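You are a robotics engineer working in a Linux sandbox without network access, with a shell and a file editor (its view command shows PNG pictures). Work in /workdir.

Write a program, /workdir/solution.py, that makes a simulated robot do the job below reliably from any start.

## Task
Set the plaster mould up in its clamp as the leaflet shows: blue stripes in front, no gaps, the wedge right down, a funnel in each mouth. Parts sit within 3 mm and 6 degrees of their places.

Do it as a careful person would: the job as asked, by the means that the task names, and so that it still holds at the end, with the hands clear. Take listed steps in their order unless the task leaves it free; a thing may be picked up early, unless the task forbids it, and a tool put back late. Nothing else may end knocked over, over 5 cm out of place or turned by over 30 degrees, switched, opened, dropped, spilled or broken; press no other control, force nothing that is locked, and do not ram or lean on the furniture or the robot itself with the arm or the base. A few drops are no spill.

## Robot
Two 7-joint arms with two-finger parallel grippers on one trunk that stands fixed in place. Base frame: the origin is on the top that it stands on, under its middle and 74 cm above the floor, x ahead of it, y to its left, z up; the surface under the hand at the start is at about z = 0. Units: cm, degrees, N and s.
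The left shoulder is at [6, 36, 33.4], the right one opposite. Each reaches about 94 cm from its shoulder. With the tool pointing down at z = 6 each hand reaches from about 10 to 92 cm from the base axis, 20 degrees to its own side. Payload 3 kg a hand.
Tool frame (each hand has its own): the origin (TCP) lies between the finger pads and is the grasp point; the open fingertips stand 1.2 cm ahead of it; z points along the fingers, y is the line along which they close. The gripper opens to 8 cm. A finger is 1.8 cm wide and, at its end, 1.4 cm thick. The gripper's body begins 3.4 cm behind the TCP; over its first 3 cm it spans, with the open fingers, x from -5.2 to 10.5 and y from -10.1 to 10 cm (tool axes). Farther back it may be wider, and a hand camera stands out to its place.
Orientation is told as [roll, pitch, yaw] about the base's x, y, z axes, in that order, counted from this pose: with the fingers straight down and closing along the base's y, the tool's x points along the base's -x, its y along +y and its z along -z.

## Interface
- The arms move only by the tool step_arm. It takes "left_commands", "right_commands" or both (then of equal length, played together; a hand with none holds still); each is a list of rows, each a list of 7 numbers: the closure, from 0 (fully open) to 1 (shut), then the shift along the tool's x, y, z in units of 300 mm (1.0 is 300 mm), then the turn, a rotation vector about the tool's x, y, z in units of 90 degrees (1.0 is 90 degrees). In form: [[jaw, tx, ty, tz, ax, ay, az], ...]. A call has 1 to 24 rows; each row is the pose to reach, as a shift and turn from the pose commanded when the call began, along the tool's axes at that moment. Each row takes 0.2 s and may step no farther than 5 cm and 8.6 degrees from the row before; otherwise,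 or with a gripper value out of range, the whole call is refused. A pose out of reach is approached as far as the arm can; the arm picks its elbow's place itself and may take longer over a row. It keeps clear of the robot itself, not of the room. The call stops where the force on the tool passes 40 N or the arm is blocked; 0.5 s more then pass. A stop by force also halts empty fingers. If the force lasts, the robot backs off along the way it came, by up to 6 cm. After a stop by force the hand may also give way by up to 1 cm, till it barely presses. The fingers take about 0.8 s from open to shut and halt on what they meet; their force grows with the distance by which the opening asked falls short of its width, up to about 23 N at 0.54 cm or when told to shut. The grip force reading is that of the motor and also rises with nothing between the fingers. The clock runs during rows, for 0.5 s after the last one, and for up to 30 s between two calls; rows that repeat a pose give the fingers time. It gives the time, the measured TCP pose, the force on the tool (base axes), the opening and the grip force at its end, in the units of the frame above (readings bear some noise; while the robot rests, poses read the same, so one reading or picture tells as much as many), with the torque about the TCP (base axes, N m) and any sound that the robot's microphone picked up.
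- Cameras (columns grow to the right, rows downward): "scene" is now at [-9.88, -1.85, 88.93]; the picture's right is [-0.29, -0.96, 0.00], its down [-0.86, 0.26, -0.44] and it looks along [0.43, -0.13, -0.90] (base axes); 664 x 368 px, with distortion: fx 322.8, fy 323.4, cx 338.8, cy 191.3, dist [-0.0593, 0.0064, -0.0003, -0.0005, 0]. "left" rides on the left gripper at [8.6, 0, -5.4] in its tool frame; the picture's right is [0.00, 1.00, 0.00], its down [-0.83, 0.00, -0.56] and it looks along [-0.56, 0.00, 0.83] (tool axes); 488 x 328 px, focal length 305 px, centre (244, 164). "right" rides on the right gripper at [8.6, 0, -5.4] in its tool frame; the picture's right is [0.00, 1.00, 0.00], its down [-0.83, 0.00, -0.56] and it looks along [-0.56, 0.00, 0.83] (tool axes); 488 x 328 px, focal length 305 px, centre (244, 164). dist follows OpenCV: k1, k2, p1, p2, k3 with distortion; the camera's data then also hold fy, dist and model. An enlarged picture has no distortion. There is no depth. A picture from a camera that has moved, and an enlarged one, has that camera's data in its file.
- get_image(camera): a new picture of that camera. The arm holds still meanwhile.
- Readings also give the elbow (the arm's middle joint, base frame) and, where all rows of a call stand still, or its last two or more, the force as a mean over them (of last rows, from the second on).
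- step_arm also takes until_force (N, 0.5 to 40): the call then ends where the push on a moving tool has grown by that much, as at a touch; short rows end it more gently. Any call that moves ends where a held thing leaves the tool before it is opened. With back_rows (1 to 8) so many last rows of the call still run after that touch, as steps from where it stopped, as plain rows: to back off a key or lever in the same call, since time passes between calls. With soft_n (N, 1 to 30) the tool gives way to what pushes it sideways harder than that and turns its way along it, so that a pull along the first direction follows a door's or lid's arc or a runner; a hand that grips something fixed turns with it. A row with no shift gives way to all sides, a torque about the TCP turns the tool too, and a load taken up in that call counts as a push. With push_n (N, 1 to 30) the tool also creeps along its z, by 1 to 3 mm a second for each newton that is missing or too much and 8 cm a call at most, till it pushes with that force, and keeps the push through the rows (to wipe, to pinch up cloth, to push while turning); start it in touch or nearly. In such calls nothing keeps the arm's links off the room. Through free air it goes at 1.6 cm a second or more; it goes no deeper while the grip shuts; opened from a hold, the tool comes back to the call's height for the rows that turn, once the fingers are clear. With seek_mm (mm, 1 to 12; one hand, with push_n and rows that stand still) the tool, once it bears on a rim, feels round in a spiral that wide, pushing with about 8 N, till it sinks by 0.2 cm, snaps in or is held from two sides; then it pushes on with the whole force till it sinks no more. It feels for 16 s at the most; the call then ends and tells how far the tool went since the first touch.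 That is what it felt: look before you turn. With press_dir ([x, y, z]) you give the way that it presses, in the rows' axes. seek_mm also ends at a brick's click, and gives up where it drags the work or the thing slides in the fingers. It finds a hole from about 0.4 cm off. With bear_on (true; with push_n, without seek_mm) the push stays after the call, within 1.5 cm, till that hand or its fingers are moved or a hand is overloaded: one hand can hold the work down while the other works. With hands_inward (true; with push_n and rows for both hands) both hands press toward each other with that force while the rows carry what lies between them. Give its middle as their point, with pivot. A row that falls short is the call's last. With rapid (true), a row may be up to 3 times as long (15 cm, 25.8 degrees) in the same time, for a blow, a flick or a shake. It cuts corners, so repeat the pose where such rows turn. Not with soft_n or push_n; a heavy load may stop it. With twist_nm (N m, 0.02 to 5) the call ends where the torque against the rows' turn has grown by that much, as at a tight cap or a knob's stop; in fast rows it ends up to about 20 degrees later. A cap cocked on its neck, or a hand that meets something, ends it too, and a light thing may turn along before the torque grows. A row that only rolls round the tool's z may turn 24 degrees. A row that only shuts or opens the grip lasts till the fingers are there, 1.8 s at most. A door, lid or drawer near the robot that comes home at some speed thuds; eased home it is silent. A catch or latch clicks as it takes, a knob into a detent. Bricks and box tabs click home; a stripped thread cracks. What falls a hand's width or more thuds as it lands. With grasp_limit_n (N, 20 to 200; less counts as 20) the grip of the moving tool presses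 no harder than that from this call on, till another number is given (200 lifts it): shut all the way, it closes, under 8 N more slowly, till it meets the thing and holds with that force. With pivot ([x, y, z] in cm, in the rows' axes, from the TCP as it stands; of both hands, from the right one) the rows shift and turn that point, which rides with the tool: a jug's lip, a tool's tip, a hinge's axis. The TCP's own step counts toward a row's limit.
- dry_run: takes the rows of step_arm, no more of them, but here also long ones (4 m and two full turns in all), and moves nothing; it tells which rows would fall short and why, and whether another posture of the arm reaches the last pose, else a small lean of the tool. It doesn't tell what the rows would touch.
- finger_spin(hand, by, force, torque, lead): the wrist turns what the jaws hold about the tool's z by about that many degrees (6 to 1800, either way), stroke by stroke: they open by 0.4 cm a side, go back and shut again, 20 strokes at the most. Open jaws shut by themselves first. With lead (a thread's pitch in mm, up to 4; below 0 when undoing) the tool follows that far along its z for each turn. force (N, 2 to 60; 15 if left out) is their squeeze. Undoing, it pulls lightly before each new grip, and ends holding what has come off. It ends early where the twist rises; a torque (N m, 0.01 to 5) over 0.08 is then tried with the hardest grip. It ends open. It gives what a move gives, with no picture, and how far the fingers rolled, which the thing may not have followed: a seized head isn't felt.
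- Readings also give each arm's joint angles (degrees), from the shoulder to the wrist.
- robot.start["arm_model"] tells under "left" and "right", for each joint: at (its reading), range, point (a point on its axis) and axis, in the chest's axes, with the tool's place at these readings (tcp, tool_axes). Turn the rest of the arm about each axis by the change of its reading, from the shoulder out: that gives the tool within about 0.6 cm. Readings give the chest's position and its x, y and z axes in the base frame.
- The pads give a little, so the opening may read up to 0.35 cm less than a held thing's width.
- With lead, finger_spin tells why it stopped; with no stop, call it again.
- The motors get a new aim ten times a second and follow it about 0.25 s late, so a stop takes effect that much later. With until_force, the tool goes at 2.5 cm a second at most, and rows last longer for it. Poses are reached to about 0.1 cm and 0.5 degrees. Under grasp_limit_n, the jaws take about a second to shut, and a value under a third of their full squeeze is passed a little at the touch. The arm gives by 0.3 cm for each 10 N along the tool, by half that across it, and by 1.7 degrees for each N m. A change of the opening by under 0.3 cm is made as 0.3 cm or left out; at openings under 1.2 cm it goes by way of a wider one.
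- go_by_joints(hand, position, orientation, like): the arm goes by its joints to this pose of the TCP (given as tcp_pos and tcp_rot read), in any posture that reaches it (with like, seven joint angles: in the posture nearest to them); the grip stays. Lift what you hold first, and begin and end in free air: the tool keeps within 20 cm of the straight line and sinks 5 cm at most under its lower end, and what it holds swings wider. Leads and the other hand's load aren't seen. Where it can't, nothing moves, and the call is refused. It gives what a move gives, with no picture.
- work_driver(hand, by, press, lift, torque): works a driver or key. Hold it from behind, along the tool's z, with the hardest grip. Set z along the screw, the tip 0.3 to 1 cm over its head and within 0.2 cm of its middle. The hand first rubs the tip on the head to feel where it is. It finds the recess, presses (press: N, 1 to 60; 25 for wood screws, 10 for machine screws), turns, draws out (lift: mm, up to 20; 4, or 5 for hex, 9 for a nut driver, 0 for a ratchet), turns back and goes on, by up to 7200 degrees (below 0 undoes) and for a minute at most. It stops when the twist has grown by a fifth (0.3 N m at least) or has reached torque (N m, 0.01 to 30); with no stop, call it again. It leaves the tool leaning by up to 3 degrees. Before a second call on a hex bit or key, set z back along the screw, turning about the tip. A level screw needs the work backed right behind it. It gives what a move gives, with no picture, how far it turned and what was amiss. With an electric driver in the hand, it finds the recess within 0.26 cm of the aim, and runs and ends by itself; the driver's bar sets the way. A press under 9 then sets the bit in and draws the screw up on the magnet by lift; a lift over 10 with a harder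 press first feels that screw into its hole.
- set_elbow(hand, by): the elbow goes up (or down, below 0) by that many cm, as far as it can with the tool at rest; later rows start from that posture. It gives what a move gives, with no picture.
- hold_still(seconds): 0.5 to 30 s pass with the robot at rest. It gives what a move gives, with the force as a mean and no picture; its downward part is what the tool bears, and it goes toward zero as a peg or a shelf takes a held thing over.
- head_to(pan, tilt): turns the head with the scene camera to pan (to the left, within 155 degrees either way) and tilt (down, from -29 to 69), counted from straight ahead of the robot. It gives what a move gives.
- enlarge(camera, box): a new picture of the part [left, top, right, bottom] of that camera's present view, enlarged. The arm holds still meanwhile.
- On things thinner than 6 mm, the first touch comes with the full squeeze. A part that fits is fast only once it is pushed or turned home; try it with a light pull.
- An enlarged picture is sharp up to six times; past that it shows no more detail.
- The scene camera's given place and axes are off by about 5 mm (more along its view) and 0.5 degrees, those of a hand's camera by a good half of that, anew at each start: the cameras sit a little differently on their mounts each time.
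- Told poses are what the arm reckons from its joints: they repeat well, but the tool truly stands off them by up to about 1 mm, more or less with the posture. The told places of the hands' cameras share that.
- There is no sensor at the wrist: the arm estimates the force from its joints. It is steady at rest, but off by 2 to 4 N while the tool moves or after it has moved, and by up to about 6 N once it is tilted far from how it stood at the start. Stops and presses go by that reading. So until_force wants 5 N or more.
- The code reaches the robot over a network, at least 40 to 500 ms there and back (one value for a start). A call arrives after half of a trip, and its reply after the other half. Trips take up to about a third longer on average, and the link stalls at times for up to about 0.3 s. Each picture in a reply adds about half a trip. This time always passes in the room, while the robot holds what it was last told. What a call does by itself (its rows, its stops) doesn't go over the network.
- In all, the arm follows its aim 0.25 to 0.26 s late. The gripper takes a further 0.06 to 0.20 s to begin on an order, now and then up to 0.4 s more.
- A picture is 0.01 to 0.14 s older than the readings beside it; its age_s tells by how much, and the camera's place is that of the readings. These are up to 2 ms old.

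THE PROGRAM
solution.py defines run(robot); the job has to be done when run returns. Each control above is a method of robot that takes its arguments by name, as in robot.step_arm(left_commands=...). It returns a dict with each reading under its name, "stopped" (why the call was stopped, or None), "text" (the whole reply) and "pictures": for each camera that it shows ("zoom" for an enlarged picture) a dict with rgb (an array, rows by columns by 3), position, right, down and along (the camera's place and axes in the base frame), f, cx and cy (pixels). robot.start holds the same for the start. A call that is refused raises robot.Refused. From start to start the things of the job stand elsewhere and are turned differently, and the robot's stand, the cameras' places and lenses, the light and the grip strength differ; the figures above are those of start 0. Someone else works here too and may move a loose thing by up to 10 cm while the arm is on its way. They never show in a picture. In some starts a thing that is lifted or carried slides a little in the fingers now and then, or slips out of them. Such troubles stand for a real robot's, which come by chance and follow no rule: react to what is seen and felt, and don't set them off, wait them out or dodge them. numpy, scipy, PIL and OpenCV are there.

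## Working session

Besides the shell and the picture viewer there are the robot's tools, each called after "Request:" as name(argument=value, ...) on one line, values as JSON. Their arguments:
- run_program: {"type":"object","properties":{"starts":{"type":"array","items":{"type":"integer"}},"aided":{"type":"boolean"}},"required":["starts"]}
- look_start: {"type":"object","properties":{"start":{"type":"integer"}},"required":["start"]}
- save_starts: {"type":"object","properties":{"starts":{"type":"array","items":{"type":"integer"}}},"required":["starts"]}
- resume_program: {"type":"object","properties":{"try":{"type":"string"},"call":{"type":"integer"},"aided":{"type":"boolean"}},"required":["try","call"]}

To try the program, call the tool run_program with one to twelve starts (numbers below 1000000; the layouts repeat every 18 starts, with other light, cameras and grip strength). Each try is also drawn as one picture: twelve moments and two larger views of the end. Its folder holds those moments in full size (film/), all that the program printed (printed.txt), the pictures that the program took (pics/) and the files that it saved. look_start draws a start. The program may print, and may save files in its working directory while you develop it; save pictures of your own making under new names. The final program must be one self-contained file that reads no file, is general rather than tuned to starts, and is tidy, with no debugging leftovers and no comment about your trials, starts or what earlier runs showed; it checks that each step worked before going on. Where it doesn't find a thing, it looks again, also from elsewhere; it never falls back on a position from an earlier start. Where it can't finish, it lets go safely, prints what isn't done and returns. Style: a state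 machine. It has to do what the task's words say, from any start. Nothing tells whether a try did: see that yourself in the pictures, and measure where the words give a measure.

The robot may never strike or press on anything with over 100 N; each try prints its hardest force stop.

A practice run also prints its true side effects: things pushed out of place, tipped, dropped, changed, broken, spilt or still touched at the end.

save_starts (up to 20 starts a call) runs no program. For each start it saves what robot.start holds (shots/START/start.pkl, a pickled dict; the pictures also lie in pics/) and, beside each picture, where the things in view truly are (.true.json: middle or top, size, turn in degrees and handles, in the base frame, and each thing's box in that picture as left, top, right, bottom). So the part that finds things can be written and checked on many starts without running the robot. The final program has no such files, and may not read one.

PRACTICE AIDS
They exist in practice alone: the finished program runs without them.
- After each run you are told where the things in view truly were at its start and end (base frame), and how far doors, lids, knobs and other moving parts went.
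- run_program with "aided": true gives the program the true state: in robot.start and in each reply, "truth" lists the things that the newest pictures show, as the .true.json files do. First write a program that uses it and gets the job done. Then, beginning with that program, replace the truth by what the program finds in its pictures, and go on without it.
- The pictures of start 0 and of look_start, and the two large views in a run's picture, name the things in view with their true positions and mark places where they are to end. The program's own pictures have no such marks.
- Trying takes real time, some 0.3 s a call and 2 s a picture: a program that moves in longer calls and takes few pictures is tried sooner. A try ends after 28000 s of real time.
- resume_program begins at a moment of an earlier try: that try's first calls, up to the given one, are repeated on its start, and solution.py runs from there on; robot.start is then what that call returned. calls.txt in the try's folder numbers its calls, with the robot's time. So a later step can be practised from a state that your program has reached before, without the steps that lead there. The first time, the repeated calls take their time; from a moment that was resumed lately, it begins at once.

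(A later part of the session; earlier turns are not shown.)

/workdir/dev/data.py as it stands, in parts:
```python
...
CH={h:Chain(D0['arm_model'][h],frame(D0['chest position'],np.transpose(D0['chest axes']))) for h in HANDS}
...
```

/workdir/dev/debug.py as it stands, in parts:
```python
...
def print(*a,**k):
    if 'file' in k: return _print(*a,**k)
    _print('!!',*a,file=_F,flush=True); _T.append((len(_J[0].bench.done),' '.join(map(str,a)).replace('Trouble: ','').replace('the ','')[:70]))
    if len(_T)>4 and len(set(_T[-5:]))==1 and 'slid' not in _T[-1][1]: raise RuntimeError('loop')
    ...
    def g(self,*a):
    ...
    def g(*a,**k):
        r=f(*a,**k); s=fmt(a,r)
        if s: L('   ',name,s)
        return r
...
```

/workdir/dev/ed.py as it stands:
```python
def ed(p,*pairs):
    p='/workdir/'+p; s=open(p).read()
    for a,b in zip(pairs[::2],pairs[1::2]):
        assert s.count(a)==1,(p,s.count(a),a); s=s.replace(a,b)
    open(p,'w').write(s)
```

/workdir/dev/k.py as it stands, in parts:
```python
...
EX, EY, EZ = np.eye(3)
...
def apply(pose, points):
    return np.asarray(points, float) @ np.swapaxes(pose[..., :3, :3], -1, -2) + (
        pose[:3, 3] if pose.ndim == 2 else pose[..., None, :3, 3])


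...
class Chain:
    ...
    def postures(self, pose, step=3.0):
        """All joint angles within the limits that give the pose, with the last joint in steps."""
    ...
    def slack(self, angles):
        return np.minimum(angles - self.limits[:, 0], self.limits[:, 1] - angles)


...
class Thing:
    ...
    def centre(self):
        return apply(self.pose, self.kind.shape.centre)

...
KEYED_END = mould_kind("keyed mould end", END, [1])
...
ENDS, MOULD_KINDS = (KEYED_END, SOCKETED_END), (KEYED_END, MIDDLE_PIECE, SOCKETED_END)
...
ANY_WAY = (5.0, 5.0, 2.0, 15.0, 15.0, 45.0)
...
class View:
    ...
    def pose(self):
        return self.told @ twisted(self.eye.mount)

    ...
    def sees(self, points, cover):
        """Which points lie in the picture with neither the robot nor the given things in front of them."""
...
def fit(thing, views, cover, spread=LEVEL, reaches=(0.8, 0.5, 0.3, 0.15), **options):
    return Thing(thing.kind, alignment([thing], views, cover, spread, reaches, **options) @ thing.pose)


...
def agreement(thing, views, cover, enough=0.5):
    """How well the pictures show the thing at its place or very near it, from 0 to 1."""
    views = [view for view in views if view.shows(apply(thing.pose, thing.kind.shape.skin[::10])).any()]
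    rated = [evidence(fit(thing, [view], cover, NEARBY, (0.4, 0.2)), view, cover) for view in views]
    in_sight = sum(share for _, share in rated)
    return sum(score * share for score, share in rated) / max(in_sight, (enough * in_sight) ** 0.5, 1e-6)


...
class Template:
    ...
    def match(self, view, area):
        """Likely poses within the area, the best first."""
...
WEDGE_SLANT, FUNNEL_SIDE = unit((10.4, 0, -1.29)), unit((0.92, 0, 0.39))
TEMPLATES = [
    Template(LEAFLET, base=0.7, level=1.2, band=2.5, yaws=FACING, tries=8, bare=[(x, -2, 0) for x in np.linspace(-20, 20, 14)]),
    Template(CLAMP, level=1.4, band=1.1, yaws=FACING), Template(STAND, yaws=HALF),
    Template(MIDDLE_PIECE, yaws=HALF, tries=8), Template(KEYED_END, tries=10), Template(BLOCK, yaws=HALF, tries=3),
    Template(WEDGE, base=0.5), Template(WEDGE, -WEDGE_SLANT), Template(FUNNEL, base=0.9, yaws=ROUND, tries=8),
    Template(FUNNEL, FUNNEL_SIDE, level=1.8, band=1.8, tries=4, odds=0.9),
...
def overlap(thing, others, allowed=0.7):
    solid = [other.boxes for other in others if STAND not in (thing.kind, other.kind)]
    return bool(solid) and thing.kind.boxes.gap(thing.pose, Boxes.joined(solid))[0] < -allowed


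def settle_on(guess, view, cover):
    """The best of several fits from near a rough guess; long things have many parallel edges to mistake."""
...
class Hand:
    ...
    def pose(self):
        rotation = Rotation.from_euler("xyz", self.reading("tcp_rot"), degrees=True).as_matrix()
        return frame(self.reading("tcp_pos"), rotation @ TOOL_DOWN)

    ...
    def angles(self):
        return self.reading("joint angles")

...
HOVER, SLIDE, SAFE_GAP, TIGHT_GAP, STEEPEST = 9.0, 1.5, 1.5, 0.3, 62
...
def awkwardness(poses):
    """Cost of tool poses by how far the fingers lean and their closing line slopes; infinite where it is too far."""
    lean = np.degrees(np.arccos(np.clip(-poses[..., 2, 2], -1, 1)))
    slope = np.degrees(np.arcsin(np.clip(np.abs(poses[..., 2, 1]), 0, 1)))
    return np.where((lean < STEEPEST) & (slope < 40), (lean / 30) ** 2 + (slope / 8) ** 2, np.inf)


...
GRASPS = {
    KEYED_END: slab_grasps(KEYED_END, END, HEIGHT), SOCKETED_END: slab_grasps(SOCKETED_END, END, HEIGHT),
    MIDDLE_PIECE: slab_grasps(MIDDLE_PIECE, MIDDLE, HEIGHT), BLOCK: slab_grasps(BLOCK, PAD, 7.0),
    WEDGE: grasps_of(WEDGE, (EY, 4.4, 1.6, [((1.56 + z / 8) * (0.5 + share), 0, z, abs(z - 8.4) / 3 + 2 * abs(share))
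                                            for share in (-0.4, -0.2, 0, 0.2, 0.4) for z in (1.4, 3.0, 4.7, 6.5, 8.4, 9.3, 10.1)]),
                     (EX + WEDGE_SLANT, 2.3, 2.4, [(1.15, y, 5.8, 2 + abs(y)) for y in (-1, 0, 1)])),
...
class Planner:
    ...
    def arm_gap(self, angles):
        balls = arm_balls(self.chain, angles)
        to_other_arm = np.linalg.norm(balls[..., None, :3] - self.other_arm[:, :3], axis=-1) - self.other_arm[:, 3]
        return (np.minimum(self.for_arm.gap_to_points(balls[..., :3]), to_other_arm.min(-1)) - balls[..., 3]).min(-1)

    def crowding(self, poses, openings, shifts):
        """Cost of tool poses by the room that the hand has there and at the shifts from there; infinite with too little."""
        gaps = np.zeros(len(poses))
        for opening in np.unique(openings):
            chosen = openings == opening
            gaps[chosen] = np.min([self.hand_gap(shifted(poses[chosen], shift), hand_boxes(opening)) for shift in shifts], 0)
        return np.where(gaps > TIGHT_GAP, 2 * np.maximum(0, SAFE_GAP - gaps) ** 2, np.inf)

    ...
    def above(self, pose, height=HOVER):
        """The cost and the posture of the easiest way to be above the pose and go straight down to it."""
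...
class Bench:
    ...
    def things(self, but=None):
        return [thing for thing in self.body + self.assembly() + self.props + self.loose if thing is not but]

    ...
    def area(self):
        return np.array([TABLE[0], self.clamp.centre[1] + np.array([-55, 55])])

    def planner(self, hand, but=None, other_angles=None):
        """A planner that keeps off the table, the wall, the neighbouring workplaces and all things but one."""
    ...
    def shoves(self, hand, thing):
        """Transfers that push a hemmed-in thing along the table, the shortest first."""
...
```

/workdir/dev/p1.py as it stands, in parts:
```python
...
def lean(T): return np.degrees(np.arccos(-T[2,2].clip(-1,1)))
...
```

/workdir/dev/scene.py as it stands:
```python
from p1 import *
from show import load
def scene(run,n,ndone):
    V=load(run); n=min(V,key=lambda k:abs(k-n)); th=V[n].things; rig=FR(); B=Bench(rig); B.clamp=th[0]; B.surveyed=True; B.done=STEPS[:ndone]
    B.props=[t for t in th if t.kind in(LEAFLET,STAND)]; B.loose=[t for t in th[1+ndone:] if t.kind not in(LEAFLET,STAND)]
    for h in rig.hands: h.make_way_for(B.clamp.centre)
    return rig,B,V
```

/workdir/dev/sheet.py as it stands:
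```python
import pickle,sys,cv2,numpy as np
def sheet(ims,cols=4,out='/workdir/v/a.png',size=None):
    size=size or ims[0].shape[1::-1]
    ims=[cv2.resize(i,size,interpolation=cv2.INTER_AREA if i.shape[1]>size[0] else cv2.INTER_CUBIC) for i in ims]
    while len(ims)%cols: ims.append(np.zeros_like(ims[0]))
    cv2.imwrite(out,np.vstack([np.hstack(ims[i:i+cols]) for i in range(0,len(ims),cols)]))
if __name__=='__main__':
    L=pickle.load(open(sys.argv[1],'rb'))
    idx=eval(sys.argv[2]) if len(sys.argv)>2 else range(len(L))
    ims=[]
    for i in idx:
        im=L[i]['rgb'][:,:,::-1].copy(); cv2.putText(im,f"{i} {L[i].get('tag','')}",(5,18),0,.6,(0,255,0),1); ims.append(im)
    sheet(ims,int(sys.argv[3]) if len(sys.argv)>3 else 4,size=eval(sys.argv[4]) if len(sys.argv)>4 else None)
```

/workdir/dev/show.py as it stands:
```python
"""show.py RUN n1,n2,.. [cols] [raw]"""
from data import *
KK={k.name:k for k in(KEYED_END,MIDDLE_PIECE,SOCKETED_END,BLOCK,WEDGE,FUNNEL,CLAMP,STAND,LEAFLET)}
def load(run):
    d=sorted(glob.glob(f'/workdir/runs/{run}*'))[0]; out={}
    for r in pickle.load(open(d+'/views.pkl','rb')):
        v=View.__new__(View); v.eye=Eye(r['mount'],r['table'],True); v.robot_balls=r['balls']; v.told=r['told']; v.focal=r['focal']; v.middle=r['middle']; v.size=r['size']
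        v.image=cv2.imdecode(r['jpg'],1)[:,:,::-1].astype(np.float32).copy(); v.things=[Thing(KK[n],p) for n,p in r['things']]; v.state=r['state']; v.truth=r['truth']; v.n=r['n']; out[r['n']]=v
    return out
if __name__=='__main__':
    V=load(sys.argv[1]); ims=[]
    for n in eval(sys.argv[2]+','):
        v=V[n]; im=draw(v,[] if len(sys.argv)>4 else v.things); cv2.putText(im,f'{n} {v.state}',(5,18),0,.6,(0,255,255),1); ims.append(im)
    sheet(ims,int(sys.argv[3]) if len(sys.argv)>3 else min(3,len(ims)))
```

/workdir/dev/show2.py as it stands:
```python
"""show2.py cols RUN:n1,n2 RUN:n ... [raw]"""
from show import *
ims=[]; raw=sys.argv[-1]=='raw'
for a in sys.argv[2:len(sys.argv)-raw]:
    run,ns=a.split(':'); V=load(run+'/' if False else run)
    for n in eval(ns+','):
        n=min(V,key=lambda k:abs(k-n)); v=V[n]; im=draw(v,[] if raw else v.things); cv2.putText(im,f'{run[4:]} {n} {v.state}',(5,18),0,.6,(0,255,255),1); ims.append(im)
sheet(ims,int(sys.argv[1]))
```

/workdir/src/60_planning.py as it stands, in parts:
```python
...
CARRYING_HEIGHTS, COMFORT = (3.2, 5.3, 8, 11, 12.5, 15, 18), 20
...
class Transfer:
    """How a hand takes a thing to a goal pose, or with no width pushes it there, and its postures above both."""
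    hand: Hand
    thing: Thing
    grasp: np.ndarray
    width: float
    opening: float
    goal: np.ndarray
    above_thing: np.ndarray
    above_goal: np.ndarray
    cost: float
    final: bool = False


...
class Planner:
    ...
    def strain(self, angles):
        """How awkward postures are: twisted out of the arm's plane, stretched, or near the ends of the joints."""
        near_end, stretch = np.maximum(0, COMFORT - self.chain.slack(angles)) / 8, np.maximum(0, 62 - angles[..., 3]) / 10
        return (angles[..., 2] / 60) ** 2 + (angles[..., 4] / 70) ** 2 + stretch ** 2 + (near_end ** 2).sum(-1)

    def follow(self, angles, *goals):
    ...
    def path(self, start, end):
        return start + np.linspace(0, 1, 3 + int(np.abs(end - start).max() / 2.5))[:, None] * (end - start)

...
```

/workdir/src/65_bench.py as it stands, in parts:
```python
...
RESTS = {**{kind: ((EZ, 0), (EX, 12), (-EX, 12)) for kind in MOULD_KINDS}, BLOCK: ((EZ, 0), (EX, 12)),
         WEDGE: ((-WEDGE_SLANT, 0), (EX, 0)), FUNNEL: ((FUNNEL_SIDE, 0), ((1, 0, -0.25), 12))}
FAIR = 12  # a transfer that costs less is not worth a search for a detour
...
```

View /workdir/runs/022_start4/film.png

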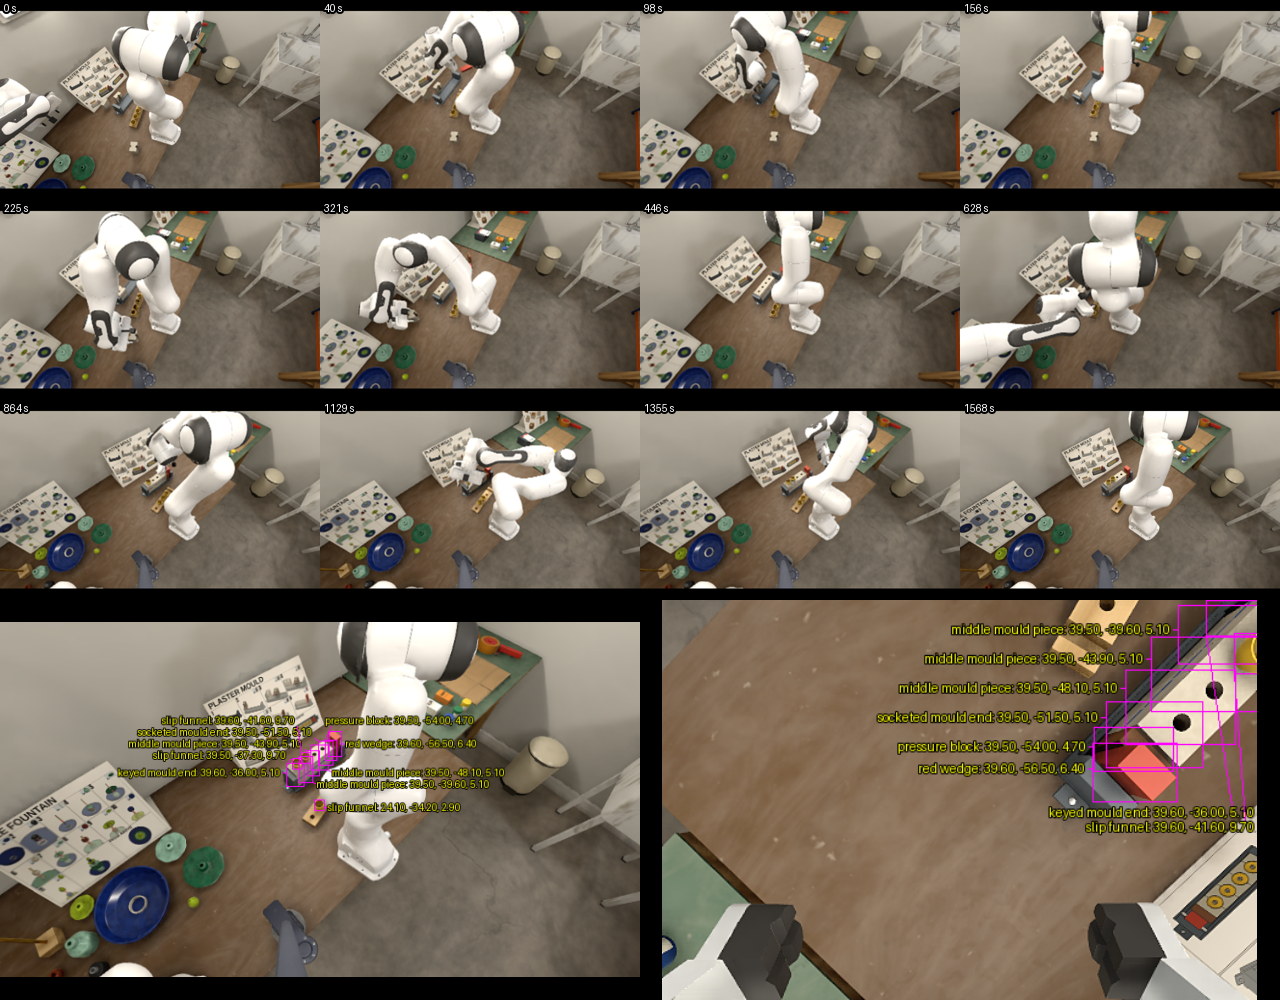

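```bash
cd /workdir && sed -n '600,626p;656,675p;725,746p' runs/022_start4/log.txt | grep -v ' look F\|identify' | sed 's/go_by_joints was refused://; s/  */ /g; s/, /,/g' | cut -c1-330
```

```text
 49s step8 right funnel[ 9.06 -12.98 0.65][ -0. 0. 132.] final=True cost14.1 grasp[0. 0. 3.7] z[ 0.04 -0.17 -0.98] x[ 0.25 -0.95 0.17]
== examine #429
 #430 t827 go_b r 1.0 p[36.8,-43.6,17.79] r[-0.1,-13.7,177.2] F[1.6,-0.1,1.6] w8.0 q[0,-18,-14,161,-8,50,-184] 
 agreement funnel 0.87
 #433 t830 go_b r 1.0 p[31.6,-52.31,18.12] r[-0.2,-14.0,118.3] F[1.1,-0.2,0.2] w8.0 q[-29,-21,-7,164,5,50,-157] 
 agreement funnel 0.95
 in_place funnel[ 9.01 -13.06 0.69][ 1.3 0.5 131.7] 14.93 False ERR[-0.03 0.06 0.04] dyaw117.9 slip f tilt0
 funnel[ 9.01 -13.06 0.69][ 1.3 0.5 131.7] ERR[-0.03 0.06 0.04] dyaw117.9 slip f tilt0
== choose #435
 51s step8 right funnel[ 9.01 -13.06 0.69][ 1.3 0.5 131.7] final=True cost12.6 grasp[0. 0. 3.7] z[ 0.04 -0.17 -0.98] x[-0.25 0.95 -0.17]
== approach #435
 #436 t864 go_b r 1.0 p[41.83,-49.19,18.64] r[-16.7,-29.2,50.1] F[0.1,0.2,0.1] w8.0 q[3,-18,-21,166,74,14,-135] 
 #437 t866 go_b r 1.0 p[26.4,-43.05,13.59] r[-0.3,-8.4,-33.0] F[0.6,-2.2,0.6] w8.0 q[35,-14,-36,167,142,-22,-113] 
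 #438 t867 step r [0 0 0] p[26.4,-43.05,13.6] r[-0.3,-8.4,-33.0] F[0.9,-1.8,0.3] w4.7 
 #439 t868 step r [-0.02 -0. -0.04] {'until_force': 8} p[26.41,-43.02,13.66] r[0.0,-8.8,-33.0] F[0.1,0.1,0.9] w4.7 
 #442 t872 step r [ 1.34 -0.09 8.95] {'until_force': 8} p[26.44,-43.1,9.93] r[0.0,-8.8,-33.0] F[0.5,-1.1,0.6] w4.7 
!! Trouble: the hand met something on its way to the funnel.
== recover #442
 #444 t876 step l [0 0 0] p[41.0,42.22,58.95] r[1.7,-4.6,-10.1] F[1.1,0.7,-0.1] w8.0 
 #445 t880 step r [-1.23 0. -7.97] {'until_force': 15} p[26.43,-43.12,18.0] r[0.0,-8.8,-33.0] F[0.1,-0.7,0.4] w4.7 
 #446 t881 step r [0 0 0] p[26.43,-43.12,17.99] r[0.0,-8.8,-33.0] F[0.2,-0.7,0.5] w8.0 
== survey #446
 36s step8 right funnel[ 9. -13.01 0.73][ 1.5 -0.3 144.7] final=True cost13.3 grasp[0. 0. 3.7] z[ 0. 0.34 -0.94] x[0. 0.94 0.34]
== approach #477
 #478 t976 go_b r 0.0 p[35.04,-40.19,21.52] r[20.1,-26.8,86.2] F[-0.3,-1.2,0.6] w8.0 q[-2,-18,-18,155,15,70,-117] 
 #479 t978 go_b r 1.0 p[21.7,-28.06,20.24] r[69.2,0.1,63.2] F[0.1,-0.8,1.4] w8.0 q[16,-8,-18,160,22,94,-77] 
 #480 t979 go_b r 10.0 p[39.87,-32.84,22.39] r[49.5,-4.1,48.8] F[0.0,0.2,0.1] w8.0 q[11,-1,-21,139,26,86,-73] 
 #481 t982 go_b r 3.0 p[39.13,-41.16,19.03] r[17.2,49.0,-7.0] F[-1.1,-1.2,0.7] w8.0 q[54,25,-70,131,25,96,-22] 
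 #482 t984 go_b r 1.0 p[26.47,-43.07,13.7] r[0.6,21.4,-34.9] F[0.0,0.0,-0.7] w8.0 q[96,65,-101,169,62,85,-34] 
 #483 t985 step r [0 0 0] p[26.47,-43.06,13.69] r[0.5,21.5,-34.9] F[0.0,0.0,-0.6] w4.7 
 #484 t986 step r [ 0.01 -0.03 0.02] {'until_force': 8} p[26.39,-43.11,13.7] r[0.0,21.5,-35.2] F[0.2,-0.9,-0.8] w4.7 
 #487 t991 step r [-3.33 0.02 8.39] {'until_force': 8} p[26.44,-43.06,4.65] r[0.6,21.6,-34.9] F[0.5,-1.6,1.8] w4.7 
 #490 t994 step r [ 0.01 -0.04 -0.05] {'until_force': 8} p[26.44,-43.06,4.63] r[0.6,21.6,-34.9] F[0.5,-1.6,1.7] w4.7 
 funnel[ 9.02 -13.04 0.73][ 1.5 -0.3 144.7] ERR[-0.01 0.04 0.08] dyaw130.9 slip f tilt0
== grip #490
 #491 t995 step r [0 0 0] p[26.42,-43.08,4.63] r[0.1,21.6,-35.1] F[0.7,-0.9,1.5] w3.38 
 #492 t997 step r [ 0.92 0. -2.32] {'until_force': 15} p[26.4,-43.08,7.2] r[0.1,21.6,-35.1] F[-0.8,-1.4,0.7] w3.38 
== carry #492
 hold d [ 0.03 -0.03 -0.06] [ 0. 0. -0.] ERR[0.06 0.02 0.15] dyaw130.9 slip f tilt0
 35s step9 right funnel[ 4.29 -14.27 0.71][-1.1 -0.3 85.9] final=True cost16.3 grasp[0. 0. 4.2] z[-0.35 0.35 -0.87] x[ 0.61 -0.61 -0.5 ]
== approach #524
 #525 t1110 go_b r 3.0 p[30.1,-25.25,24.84] r[53.2,14.5,124.2] F[1.8,-0.4,0.0] w4.67 q[12,-7,20,142,-9,98,-83] 
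 #526 t1113 go_b r 5.0 p[38.3,-55.57,18.02] r[27.9,32.9,57.5] F[1.4,-0.5,0.7] w4.67 q[-58,8,38,135,-26,78,-53] 
 #527 t1114 go_b r 3.0 p[15.46,-66.46,16.78] r[68.9,14.7,104.3] F[1.3,-0.8,1.5] w4.67 q[-86,6,43,153,-60,84,-92] 
 #528 t1116 go_b r 2.0 p[15.35,-57.26,23.87] r[95.7,-17.7,100.4] F[0.6,-2.0,1.7] w4.67 q[-100,27,71,149,-47,128,-105] 
 #529 t1118 go_b r 4.0 p[15.4,-59.0,10.5] r[54.1,-24.1,121.1] F[0.1,-1.0,1.8] w4.67 q[-129,57,81,157,-76,114,-111] 
 REFUSED 530 it found no way there; nothing moved {'hand': 'right','position': [25.2,-38.6,14.1],'orientation': [0.6,-29.0,130.8],'like': [-140.1,83.8,90.8,170.2,-59.8,90.5,-102.3]} [[-9.2,-34.9,-0.5,114.9,-0.3,95.0,-19.6],[-129.3,57.0,80.8,157.1,-75.9,113.5,-111.1]]
 #531 t1120 go_b r 0.0 p[15.41,-59.01,17.47] r[54.0,-24.1,121.2] F[-0.2,-0.1,0.2] w4.67 q[-139,56,98,159,-67,118,-117] 
 #532 t1121 go_b r 0.0 p[20.41,-48.78,17.5] r[54.1,-24.1,121.1] F[0.5,-1.5,0.6] w4.67 q[-119,53,96,158,-50,113,-100] 
 REFUSED 533 it found no way there; nothing moved {'hand': 'right','position': [25.2,-38.6,14.1],'orientation': [0.6,-29.0,130.8],'like': [-140.1,83.8,90.8,170.2,-59.8,90.5,-102.3]} [[-9.2,-35.0,-0.5,115.0,-0.4,95.0,-19.5],[-119.1,53.0,96.5,157.8,-50.0,113.3,-100.2]]
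 #534 t1122 go_b r 2.0 p[20.46,-48.81,24.54] r[53.8,-24.2,121.0] F[0.7,-0.3,0.3] w4.67 q[-125,57,110,156,-42,124,-101] 
 #535 t1124 go_b r 3.0 p[25.22,-38.6,21.16] r[0.9,-28.9,130.7] F[-0.3,-1.3,-0.1] w4.67 q[-140,84,108,168,-44,95,-102] 
 REFUSED 536 it found no way there; nothing moved {'hand': 'right','position': [25.2,-38.6,14.1],'orientation': [0.6,-29.0,130.8],'like': [-140.1,83.8,90.8,170.2,-59.8,90.5,-102.3]} [[-9.2,-35.0,-0.5,115.0,-0.3,95.0,-19.6],[-140.4,84.4,107.7,168.4,-43.5,94.9,-101.7]]
 #537 t1126 go_b r 0.0 p[29.93,-41.4,17.07] r[16.6,-7.6,118.1] F[-0.2,-0.8,1.2] w4.67 q[-126,69,106,165,-59,89,-82] 
 REFUSED 538 it found no way there; nothing moved {'hand': 'right','position': [25.2,-38.6,14.1],'orientation': [0.6,-29.0,130.8],'like': [-140.1,83.8,90.8,170.2,-59.8,90.5,-102.3]} [[-9.2,-35.0,-0.5,115.0,-0.4,95.0,-19.6],[-126.1,68.9,106.2,164.9,-58.7,88.9,-82.0]]
 #539 t1127 go_b r 0.0 p[27.79,-40.69,20.51] r[11.2,-12.6,132.9] F[0.6,-0.8,1.1] w4.67 q[-128,87,111,166,-57,103,-93] 
 REFUSED 540 it found no way there; nothing moved {'hand': 'right','position': [25.2,-38.6,14.1],'orientation': [0.6,-29.0,130.8],'like': [-140.1,83.8,90.8,170.2,-59.8,90.5,-102.3]} [[-9.2,-35.0,-0.5,115.0,-0.3,95.0,-19.6],[-127.5,86.6,110.7,166.4,-57.1,103.3,-92.8]]
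 #541 t1129 go_b r 0.0 p[32.73,-28.65,20.97] r[-20.1,-39.0,141.4] F[-0.2,-1.9,-0.2] w4.67 q[-120,84,94,165,-43,70,-99] 
 REFUSED 542 it found no way there; nothing moved {'hand': 'right','position': [25.2,-38.6,14.1],'orientation': [0.6,-29.0,130.8],'like': [-140.1,83.8,90.8,170.2,-59.8,90.5,-102.3]} [[-9.2,-35.0,-0.5,115.0,-0.4,95.0,-19.6],[-120.4,83.6,93.6,164.7,-43.0,70.5,-99.4]]
 #543 t1132 step r [-2.52 -1.07 -2.92] {'until_force': 8} p[32.7,-28.71,24.96] r[-20.1,-39.0,141.3] F[0.3,0.1,-0.4] w4.67 
!! Trouble: there is no free way for the right arm.
```

```bash
cd /workdir/dev && cat > s1.py <<'E'
from scene import *
rig,B,V=scene('022_start21',400,4)
for t in B.things()[3:]: print(t.kind.name,t.centre.round(1),Rotation.from_matrix(t.pose[:3,:3]).as_euler('xyz',degrees=True).round())
t=[t for t in B.loose if t.kind in ENDS][0]
for h in rig.hands:
    P=B.planner(h,but=t); g=GRASPS[t.kind]; picks=t.pose@g.poses; c=g.costs+awkwardness(picks); u=np.flatnonzero(np.isfinite(c))
    cr=P.crowding(picks[u],g.openings[u],np.array([0,2,5,HOVER])[:,None]*EZ); print(h.side,len(u),np.isfinite(cr).sum())
    print(len(list(B.shoves(h,t))))
E
python3 s1.py; sed -n '412,436p' ../runs/022_start21/log.txt | grep -v '#' | cut -c1-150
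```

```text
clamp [ 39.5 -11.1   4. ] [  0.   0. -90.]
keyed mould end [39.4 -0.9  5.2] [  0.   0. -90.]
middle mould piece [39.5 -4.5  5.2] [  0.   0. -90.]
middle mould piece [39.5 -8.7  5.2] [  0.   0. -90.]
middle mould piece [ 39.5 -12.9   5.2] [  0.   0. -90.]
leaflet [62.3 -5.7 12.9] [ -0.   0. -88.]
funnel stand [ 27.5 -11.7   1.1] [-0.  0. 90.]
funnel [27.2 -6.6  2.9] [ 0. -0. 26.]
funnel [23.2  5.6  2.9] [ 0. -0.  5.]
keyed mould end [ 66.4 -28.2   3.9] [-0. -0. 78.]
funnel [ 27.2 -11.3   2.9] [-0. -0. -1.]
wedge [ 27.3 -21.    5.7] [ -0.   0. -91.]
funnel [ 27.8 -16.4   2.9] [ 0.  0. 16.]
pressure block [ 49.  -12.4   3.5] [-0. -0. 15.]
left 904 0
0
right 904 0
0
   leafle[ 6.53 15.34 -0.74][-0.1  0.4  2.3]
   funnel[ 12.27 -11.98  -0.07][  -0.2    0.  -179.6]
   funnel[  7.16 -12.21   0.79][ -0.   0. 116.]
   funnel[ -5.03 -16.24   0.79][-0.   0.  95.2]
   keyed [28.75 26.97 -0.11][  0.   0. 168.]
   funnel[ 11.9  -12.25   0.79][-0.   0.  89.3]
   wedge[ 20.19 -12.17   0.39][-0.   0.  -1.3]
   funnel[ 17.   -11.69   0.79][ -0.    0.  105.8]
   pressu[12.97  9.52 -0.15][ -0.    0.  105.3]
!! Trouble: there is no way to take the socketed mould end.
```

```bash
cd /workdir/dev && python3 -c "
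from show import *
V=load('022_start21'); print([(n,v.state) for n,v in V.items() if v.state=='survey'])" && python3 show2.py 3 022_start21:130,134,137 022_start21:328,332,335
```

```text
[(49, 'survey'), (137, 'survey'), (335, 'survey'), (363, 'survey'), (391, 'survey'), (419, 'survey')]
```

View /workdir/v/a.png

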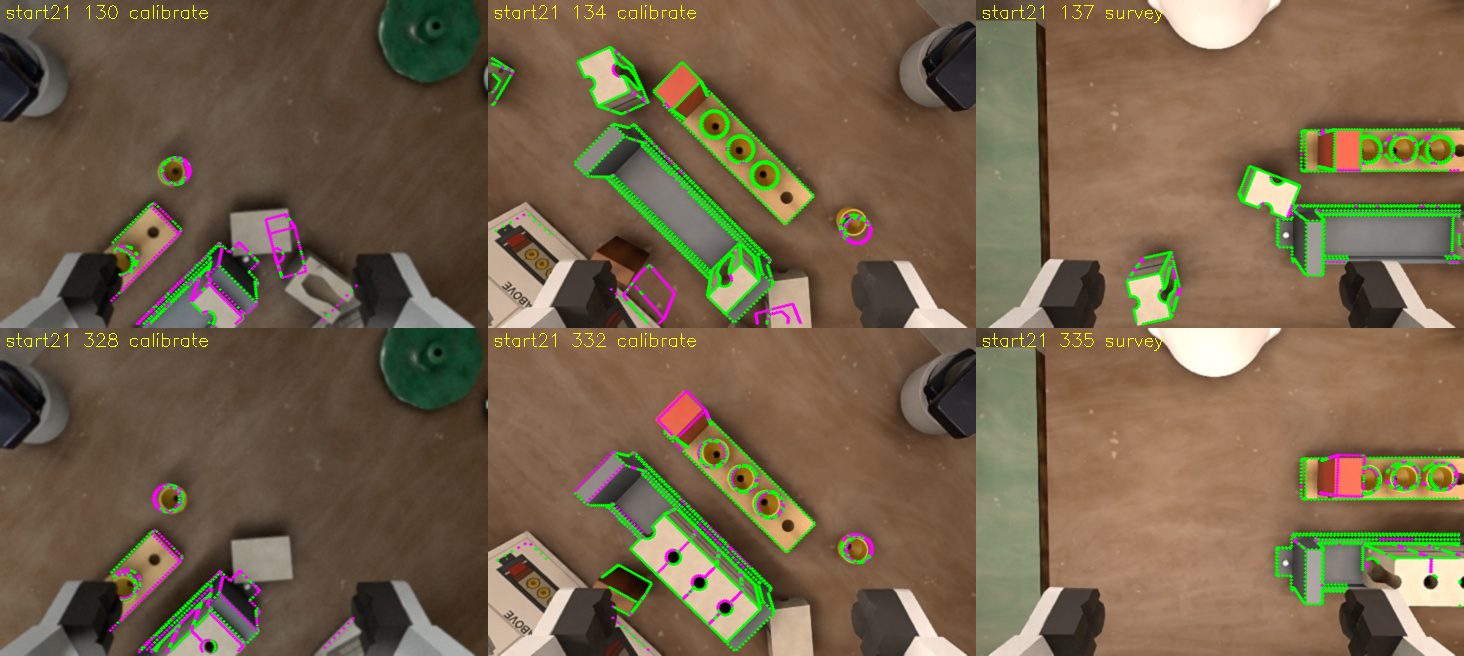

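```bash
cd /workdir/dev && cat > s1.py <<'E'
from scene import *
rig,B,V=scene('022_start21',335,4)
B.loose=[t for t in B.loose if t.kind not in ENDS]
ns=[n for n in V if 310<n<=335]; views=[V[n] for n in ns]; known=B.things()
for n,view in zip(ns,views):
  for T in TEMPLATES:
    if T.kind is KEYED_END:
        gs=[Thing(T.kind,p) for p in T.match(view,B.area())]
        gs=[g for g in gs if not overlap(g,known,1.2) and view.sees(apply(g.pose,g.kind.shape.corners),known).any()][:T.tries]
        for g in gs:
            s,t=settle_on(g,view,known)
            if s>.2:
                t2=fit(t,views,known,ANY_WAY)
                print(n,T.pose[2,:3].round(),t.centre.round(1),round(s,2),round(agreement(t,views,known),2),'free',t2.centre.round(1),round(agreement(t2,views,known),2))
E
python3 s1.py
```

```text
328 [0. 0. 1.] [38.2 10.6  3.9] 0.38 0.35 free [37.9 10.5  4.5] 0.38
328 [0. 0. 1.] [35.6  7.5  3.9] 0.54 0.36 free [35.7  7.4  3.6] 0.33
328 [0. 0. 1.] [39.   4.3  3.9] 0.38 0.35 free [39.   4.3  3.6] 0.36
328 [1. 0. 0.] [38.   8.2  1.5] 0.46 0.42 free [37.9  8.4  1.9] 0.65
328 [-1.  0.  0.] [38.1  8.3  1.5] 0.68 0.62 free [37.9  8.4  1.9] 0.96
328 [-1.  0.  0.] [44.2  5.2  1.5] 0.33 0.29 free [44.5  5.   1.6] 0.31
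328 [0. 1. 0.] [38.3  8.   2.8] 0.38 0.4 free [38.3  7.9  3.2] 0.35
328 [0. 1. 0.] [36.2  9.6  2.8] 0.47 0.41 free [36.3  9.6  2.8] 0.41
328 [ 0.  0. -1.] [38.2 10.6  3.9] 0.42 0.35 free [38.7 10.4  1.9] 0.46
332 [0. 0. 1.] [ 52.7 -24.7   3.9] 0.39 0.31 free [ 53.  -24.9   3.8] 0.32
332 [0. 0. 1.] [ 31.9 -18.2   3.9] 0.5 0.29 free [ 31.8 -18.1   4.3] 0.21
332 [0. 0. 1.] [35.4  6.1  3.9] 0.33 0.23 free [35.2  6.3  4.4] 0.31
332 [1. 0. 0.] [36.9  7.6  1.5] 0.45 0.36 free [37.1  7.4  2. ] 0.47
332 [1. 0. 0.] [37.7  8.5  1.5] 0.49 0.41 free [37.9  8.4  1.9] 0.66
332 [-1.  0.  0.] [36.9  7.6  1.5] 0.63 0.45 free [37.1  7.4  2. ] 0.63
332 [-1.  0.  0.] [ 32.9 -17.6   1.5] 0.39 0.27 free [ 33.2 -17.6   0.7] 0.29
332 [0. 1. 0.] [ 52.2 -22.3   2.8] 0.27 0.19 free [ 51.7 -21.8   3.7] 0.21
332 [0. 1. 0.] [ 52.5 -20.6   2.8] 0.25 0.17 free [ 52.9 -20.7   2.3] 0.17
335 [0. 0. 1.] [ 44.8 -51.1   3.9] 0.27 0.25 free [ 44.7 -51.1   3.9] 0.24
335 [0. 0. 1.] [ 47.3 -53.1   3.9] 0.23 0.18 free [ 47.3 -54.2   3.6] 0.32
335 [1. 0. 0.] [ 47.  -55.4   1.5] 0.44 0.19 free [ 47.1 -55.6   1.2] 0.16
335 [1. 0. 0.] [ 33.3 -20.1   1.5] 0.21 0.26 free [ 33.2 -20.2   1.9] 0.32
335 [-1.  0.  0.] [ 46.2 -55.1   1.5] 0.36 0.12 free [ 45.6 -54.6   1.4] 0.22
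```

```bash
cd /workdir/dev && cat > /tmp/e.py <<'E'
import sys; sys.path.insert(0,'/workdir/dev')
from ed import ed
ed('src/60_planning.py',
'''    """How a hand takes a thing to a goal pose, or with no width pushes it there, and its postures above both."""
    hand: Hand
    thing: Thing
    grasp: np.ndarray
    width: float
    opening: float
    goal: np.ndarray
    above_thing: np.ndarray
    above_goal: np.ndarray
    cost: float
''','''    """How a hand takes a thing to a goal pose, or with no width pushes it there, and its postures above both."""
    hand: Hand
    thing: Thing
    grasp: np.ndarray = None
    width: float = 0.0
    opening: float = 0.0
    goal: np.ndarray = None
    above_thing: np.ndarray = None
    above_goal: np.ndarray = None
    cost: float = 0.0
''',
'''        """How awkward postures are: twisted out of the arm's plane, stretched, or near the ends of the joints."""
        near_end, stretch = np.maximum(0, COMFORT - self.chain.slack(angles)) / 8, np.maximum(0, 62 - angles[..., 3]) / 10
        return (angles[..., 2] / 60) ** 2 + (angles[..., 4] / 70) ** 2 + stretch ** 2 + (near_end ** 2).sum(-1)
''','''        """How awkward postures are: twisted out of the arm's plane, stretched, folded, or near the ends of the joints."""
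        near_end, elbow = np.maximum(0, COMFORT - self.chain.slack(angles)) / 8, angles[..., 3]
        extreme = np.maximum(0, 62 - elbow) / 10 + np.maximum(0, elbow - 162) / 2.5
        return (angles[..., 2] / 60) ** 2 + (angles[..., 4] / 70) ** 2 + extreme ** 2 + (near_end ** 2).sum(-1)
''')
ed('src/65_bench.py',
'''FUNNEL: ((FUNNEL_SIDE, 0), ((1, 0, -0.25), 12))}''','''FUNNEL: ((EZ, 0), (FUNNEL_SIDE, 2), ((1, 0, -0.25), 12))}''')
E
python3 /tmp/e.py && python3 build.py lib; cat ed.py build.py | head -30; time python3 p1.py "[4,16,12,7]"
```

```text
def ed(p,*pairs):
    p='/workdir/'+p; s=open(p).read()
    for a,b in zip(pairs[::2],pairs[1::2]):
        assert s.count(a)==1,(p,s.count(a),a); s=s.replace(a,b)
    open(p,'w').write(s)
"""build.py [extra.py]: solution.py = src/*.py (+ extra, which overrides run)"""
import glob,sys
parts=[open(f).read().strip('\n') for f in sorted(glob.glob('/workdir/src/*.py'))]
lib='\n\n\n'.join(parts)+'\n'
open('/workdir/dev/k.py','w').write(lib)
if len(sys.argv)>1 and sys.argv[1]=='lib': sys.exit()
open('/workdir/solution.py','w').write(lib+''.join('\n\n'+open(f).read() for f in sys.argv[1:]))
 4 keR6.7/0 miR8.5/40 [miR9.2/40 [ 11 -52]->[ 42 -16]]miR2.4/5 weR10.7/53 fuL9.6/35 fuR19.2/40 fuR21.4/30 fuR10.6/25 75s
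16 [weR13.6/12 [ 21 -24]->[27 22]]weL7.7/53 fuR7.1/7 40smultiprocessing.pool.RemoteTraceback: 
"""
Traceback (most recent call last):
  File "/workdir/dev/p1.py", line 21, in one
    rig,B=bench(k); line=f'{k:2d} '; t0=time.time()
          ~~~~~^^^
  File "/workdir/dev/p1.py", line 14, in bench
    th=[Thing(KK[n],p) for n,p in SC[k][0]]; rig=FR(); B=Bench(rig); B.clamp=th[0]; B.surveyed=True
                                  ~~^^^
KeyError: 12
"""

The above exception was the direct cause of the following exception:

Traceback (most recent call last):
  File "/workdir/dev/p1.py", line 37, in <module>
    for r in p.imap(one,eval(sys.argv[1]) if len(sys.argv)>1 else sorted(SC)): print(r,flush=True)
             ~~~~~~^^^^^^^^^^^^^^^^^^^^^^^^^^^^^^^^^^^^^^^^^^^^^^^^^^^^^^^^^^
KeyError: 12

real	1m18.348s
user	2m11.654s
sys	0m12.066s
```

```bash
cd /workdir/dev && cat > s2.py <<'E'
from scene import *
rig,B,V=scene('022_start4',745,9)
L,R=rig.hands
print('aside',R.aside,L.aside)
for t in B.loose:
    print(t.kind.name,t.centre.round(1))
    P=B.planner(L,but=t); g=GRASPS[t.kind]; picks=t.pose@g.poses; c=g.costs+awkwardness(picks); u=np.flatnonzero(np.isfinite(c))
    cr=P.crowding(picks[u],g.openings[u],np.array([0,2,5,HOVER])[:,None]*EZ); print(len(u),np.isfinite(cr).sum())
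    tot=c[u]+cr; o=np.argsort(tot)[:np.isfinite(tot).sum()]
    res=[]
    for i in o[::3]:
        op=L.chain.postures(picks[u[i]]); op=op[L.chain.slack(op).min(1)>3]
        a=P.above(picks[u[i]])
        res.append((tot[i]+a[0],tot[i],len(op),P.arm_gap(op).max() if len(op) else -99,lean(picks[u[i]]),a[1]))
    res.sort(key=lambda r:r[0]); print(len(res),sum(r[2]>0 for r in res),sum(r[3]>.5 for r in res),max(r[3] for r in res))
    for r in res[:3]: print(np.round(r[:5],1),None if r[5] is None else r[5].round())
E
python3 s2.py
```

```text
aside [-66.66 -35.     0.   115.     0.    95.   -20.  ] [-10. -35.   0. 115.   0.  95. -20.]
funnel [ 24.1 -34.2   2.9]
1800 22
8 0 0 -99
[  inf   2.    0.  -99.   28.6] None
[  inf   2.5   0.  -99.   23.6] None
[  inf   2.9   0.  -99.   28.6] None
funnel [ 25.3 -38.6   2.9]
1800 57
19 6 0 -1.5784163453173115
[  inf   1.1   0.  -99.   14. ] None
[  inf   1.2   0.  -99.   14. ] None
[ inf  1.7 14.  -3.3  9. ] None
```

```bash
cd /workdir/dev && cat g1.py; python3 -c "
from data import *
c=CH['right']; print(c.limits.T, c.points.round(1), c.axes.round(2), c.tool.round(2),sep='\n')"
```

```text
from p1 import *
import re
def gaps(side,a,b,o):
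    ch=CH[side]; oc=CH['left' if side=='right' else 'right']; path=a+np.linspace(0,1,25)[:,None]*(b-a)
    B=arm_balls(ch,path); T=ch.tool_pose(path); O=arm_balls(oc,o); hb=hand_boxes(8)
    d=lambda X,Y:(np.linalg.norm(X[...,:,None,:3]-Y[...,None,:,:3],axis=-1)-X[...,:,None,3]-Y[...,None,:,3]).min()
    arm_other=d(B,O); hand_other=(hb.gap_to_points(apply(inverse(T),O[:,:3]))-O[:,3]).min()
    own_hand=min((hb.gap_to_points(apply(inverse(t),bb[:7,:3]))-bb[:7,3]).min() for t,bb in zip(T,B))
    own_fore=min((hb.gap_to_points(apply(inverse(t),bb[7:11,:3]))-bb[7:11,3]).min() for t,bb in zip(T,B))
    own_wrist=d(B[:,11:],B[:,:4])
    mast=min((MAST.boxes.gap_to_points(B[...,:3])-B[...,3]).min(),MAST.boxes.gap(inverse(T),hb,30).min())
    base=min(min(FIX[i].boxes.gap(inverse(T),hb,30).min(),(FIX[i].boxes.gap_to_points(B[:,7:,:3])-B[:,7:,3]).min()) for i in (1,2))
    p=T[:,:3,3]; line=np.linspace(p[0],p[-1],25)
    return np.array([arm_other,hand_other,own_hand,own_fore,own_wrist,mast,base,-np.linalg.norm(p-line,axis=1).max(),p[:,2].min()-line[:,2].min(),ch.slack(path).min()])
ok=[];bad=[]
for f in sorted(glob.glob('/workdir/runs/02[0-9]_*/log.txt')):
    q={}; 
    for l in open(f):
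        if 'REFUSED' in l and 'like' in l:
            d=eval(l[l.index('{'):l.index('}')+1]); A=np.array(eval(l[l.index('}')+1:])); i=HANDS.index(d['hand']); bad.append((f[18:-8],l.split()[1],gaps(d['hand'],A[i],np.array(d['like']),A[1-i])))
        m=re.search(r'go_b (.) .*q(\[.*\])',l)
        if m:
            s=m[1]; b=np.array(eval(m[2]),float); o='l' if s=='r' else 'r'
            if s in q and o in q and last==s+'g': ok.append(gaps('left' if s=='l' else 'right',q[s],b,q[o]))
            q[s]=b; last=s+'g'
        elif ' step ' in l and '[0 0 0]' not in l: last=''
print('arm_other hand_other own_hand own_fore own_wrist mast base dev sink slack')
ok=np.array(ok); print(len(ok)); print(np.percentile(ok,[0,.3,1,3],axis=0).round(1))
for b in bad: print(*b[:2],b[2].round(1))
[[-164.  -99. -164.    6. -164.  -33. -209.]
 [ 164.   99.  164.  174.  164.  179.  119.]]
[[  6.  -36.   33.4]
 [  6.  -36.   33.4]
 [  6.  -36.   65. ]
 [ 14.2 -36.   65. ]
 [  6.  -36.  103.4]
 [  6.  -36.  103.4]
 [ -2.8 -36.  114.1]]
[[ 0.  0.  1.]
 [-0.  1.  0.]
 [-0.  0.  1.]
 [ 0.  1.  0.]
 [-0. -0.  1.]
 [ 0.  1.  0.]
 [ 0.  0.  1.]]
[[  1.     0.     0.    -2.81]
 [ -0.     1.     0.   -36.  ]
 [ -0.    -0.     1.   124.12]
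 [  0.     0.     0.     1.  ]]
```

```bash
cd /workdir/dev && python3 g1.py | awk 'NR<=6 || !seen[$1 substr($0,index($0,"["),30)]++' | cut -c1-110 | awk 'NR<=6 || NR%2==0' | head -50
```

```text
arm_other hand_other own_hand own_fore own_wrist mast base dev sink slack
1322
[[  1.6   2.2  -1.6  -7.1  -1.8   1.7   1.2 -11.9  -3.4   3. ]
 [  4.1   3.1   0.8  -6.5   0.9   2.3   2.9 -11.6  -2.8   3. ]
 [  4.7   3.7   2.6  -5.6   2.6   3.3   3.7 -10.4  -1.9   5. ]
 [  5.7   4.8   5.5  -4.    5.4   5.2   4.7  -8.3  -0.7   7. ]]
start28 285 [37.6 37.3  7.2  0.8 -1.2 15.5  2.4 -7.5  0.   6. ]
start28 303 [37.9 36.6  5.1  1.1 -0.6 15.9  4.7 -8.7  0.   7.6]
start4 363 [ 5.   6.6 29.4 -1.1 29.7  9.7  8.3 -0.8 -0.1 57.8]
start4 369 [ 3.   2.8 27.8 -2.1 40.6 14.1  3.5 -2.1  0.  37.2]
start4 430 [ 3.   2.8 25.8 -1.5 38.3 14.8  3.6 -5.7  0.  37.2]
start4 597 [38.8 55.4  3.  -1.   4.9 17.   4.4 -6.3  0.  10.8]
start4 610 [48.  60.4  8.   0.1 10.9 23.  11.8 -2.4  0.  21.2]
start4 530 [46.7 61.3  5.2 -5.3  1.1 21.9  1.5 -2.8 -1.2  3.8]
start4 536 [46.6 60.1  3.  -3.8  1.1 21.8  1.5 -0.3  0.   3.8]
start4 540 [46.7 59.5  4.  -4.   1.1 21.9  1.5 -0.4  0.   3.8]
start4 577 [47.5 53.3  2.8 -4.   1.  22.5  1.  -0.3  0.   3.6]
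start4 581 [47.5 53.9  5.2 -3.4  1.  22.6  1.  -2.1  0.   3.6]
start4 586 [46.9 53.9  4.8 -4.6  1.  22.   1.  -2.5 -0.7  3.6]
start4 623 [46.7 56.6  3.  -3.8  1.1 21.9  1.5 -0.3  0.   3.8]
start4 626 [46.9 58.8  4.6 -3.   2.8 22.1  2.5 -0.9  0.   6.9]
start4 630 [46.7 56.8  5.2 -3.3  1.1 21.9  1.5 -1.   0.   3.8]
start4 668 [47.6 54.1  3.6 -4.1  2.2 22.6  2.1 -0.3  0.   5.8]
start4 672 [47.7 43.   2.8 -3.6  2.2 22.6  2.1 -1.2  0.   5.8]
start4 677 [47.7 55.1  6.1 -3.3  2.2 22.8  2.1 -2.4  0.   5.8]
start7 213 [47.8 48.5  0.7 -5.5  8.3 21.7  5.5 -3.2  0.  15.8]
start7 220 [47.1 54.9  5.9 -4.7  2.1 22.2  2.7 -1.4  0.   5.5]
start7 226 [47.7 53.7  1.6 -4.5  2.1 22.8  2.7 -0.2  0.   5.5]
```

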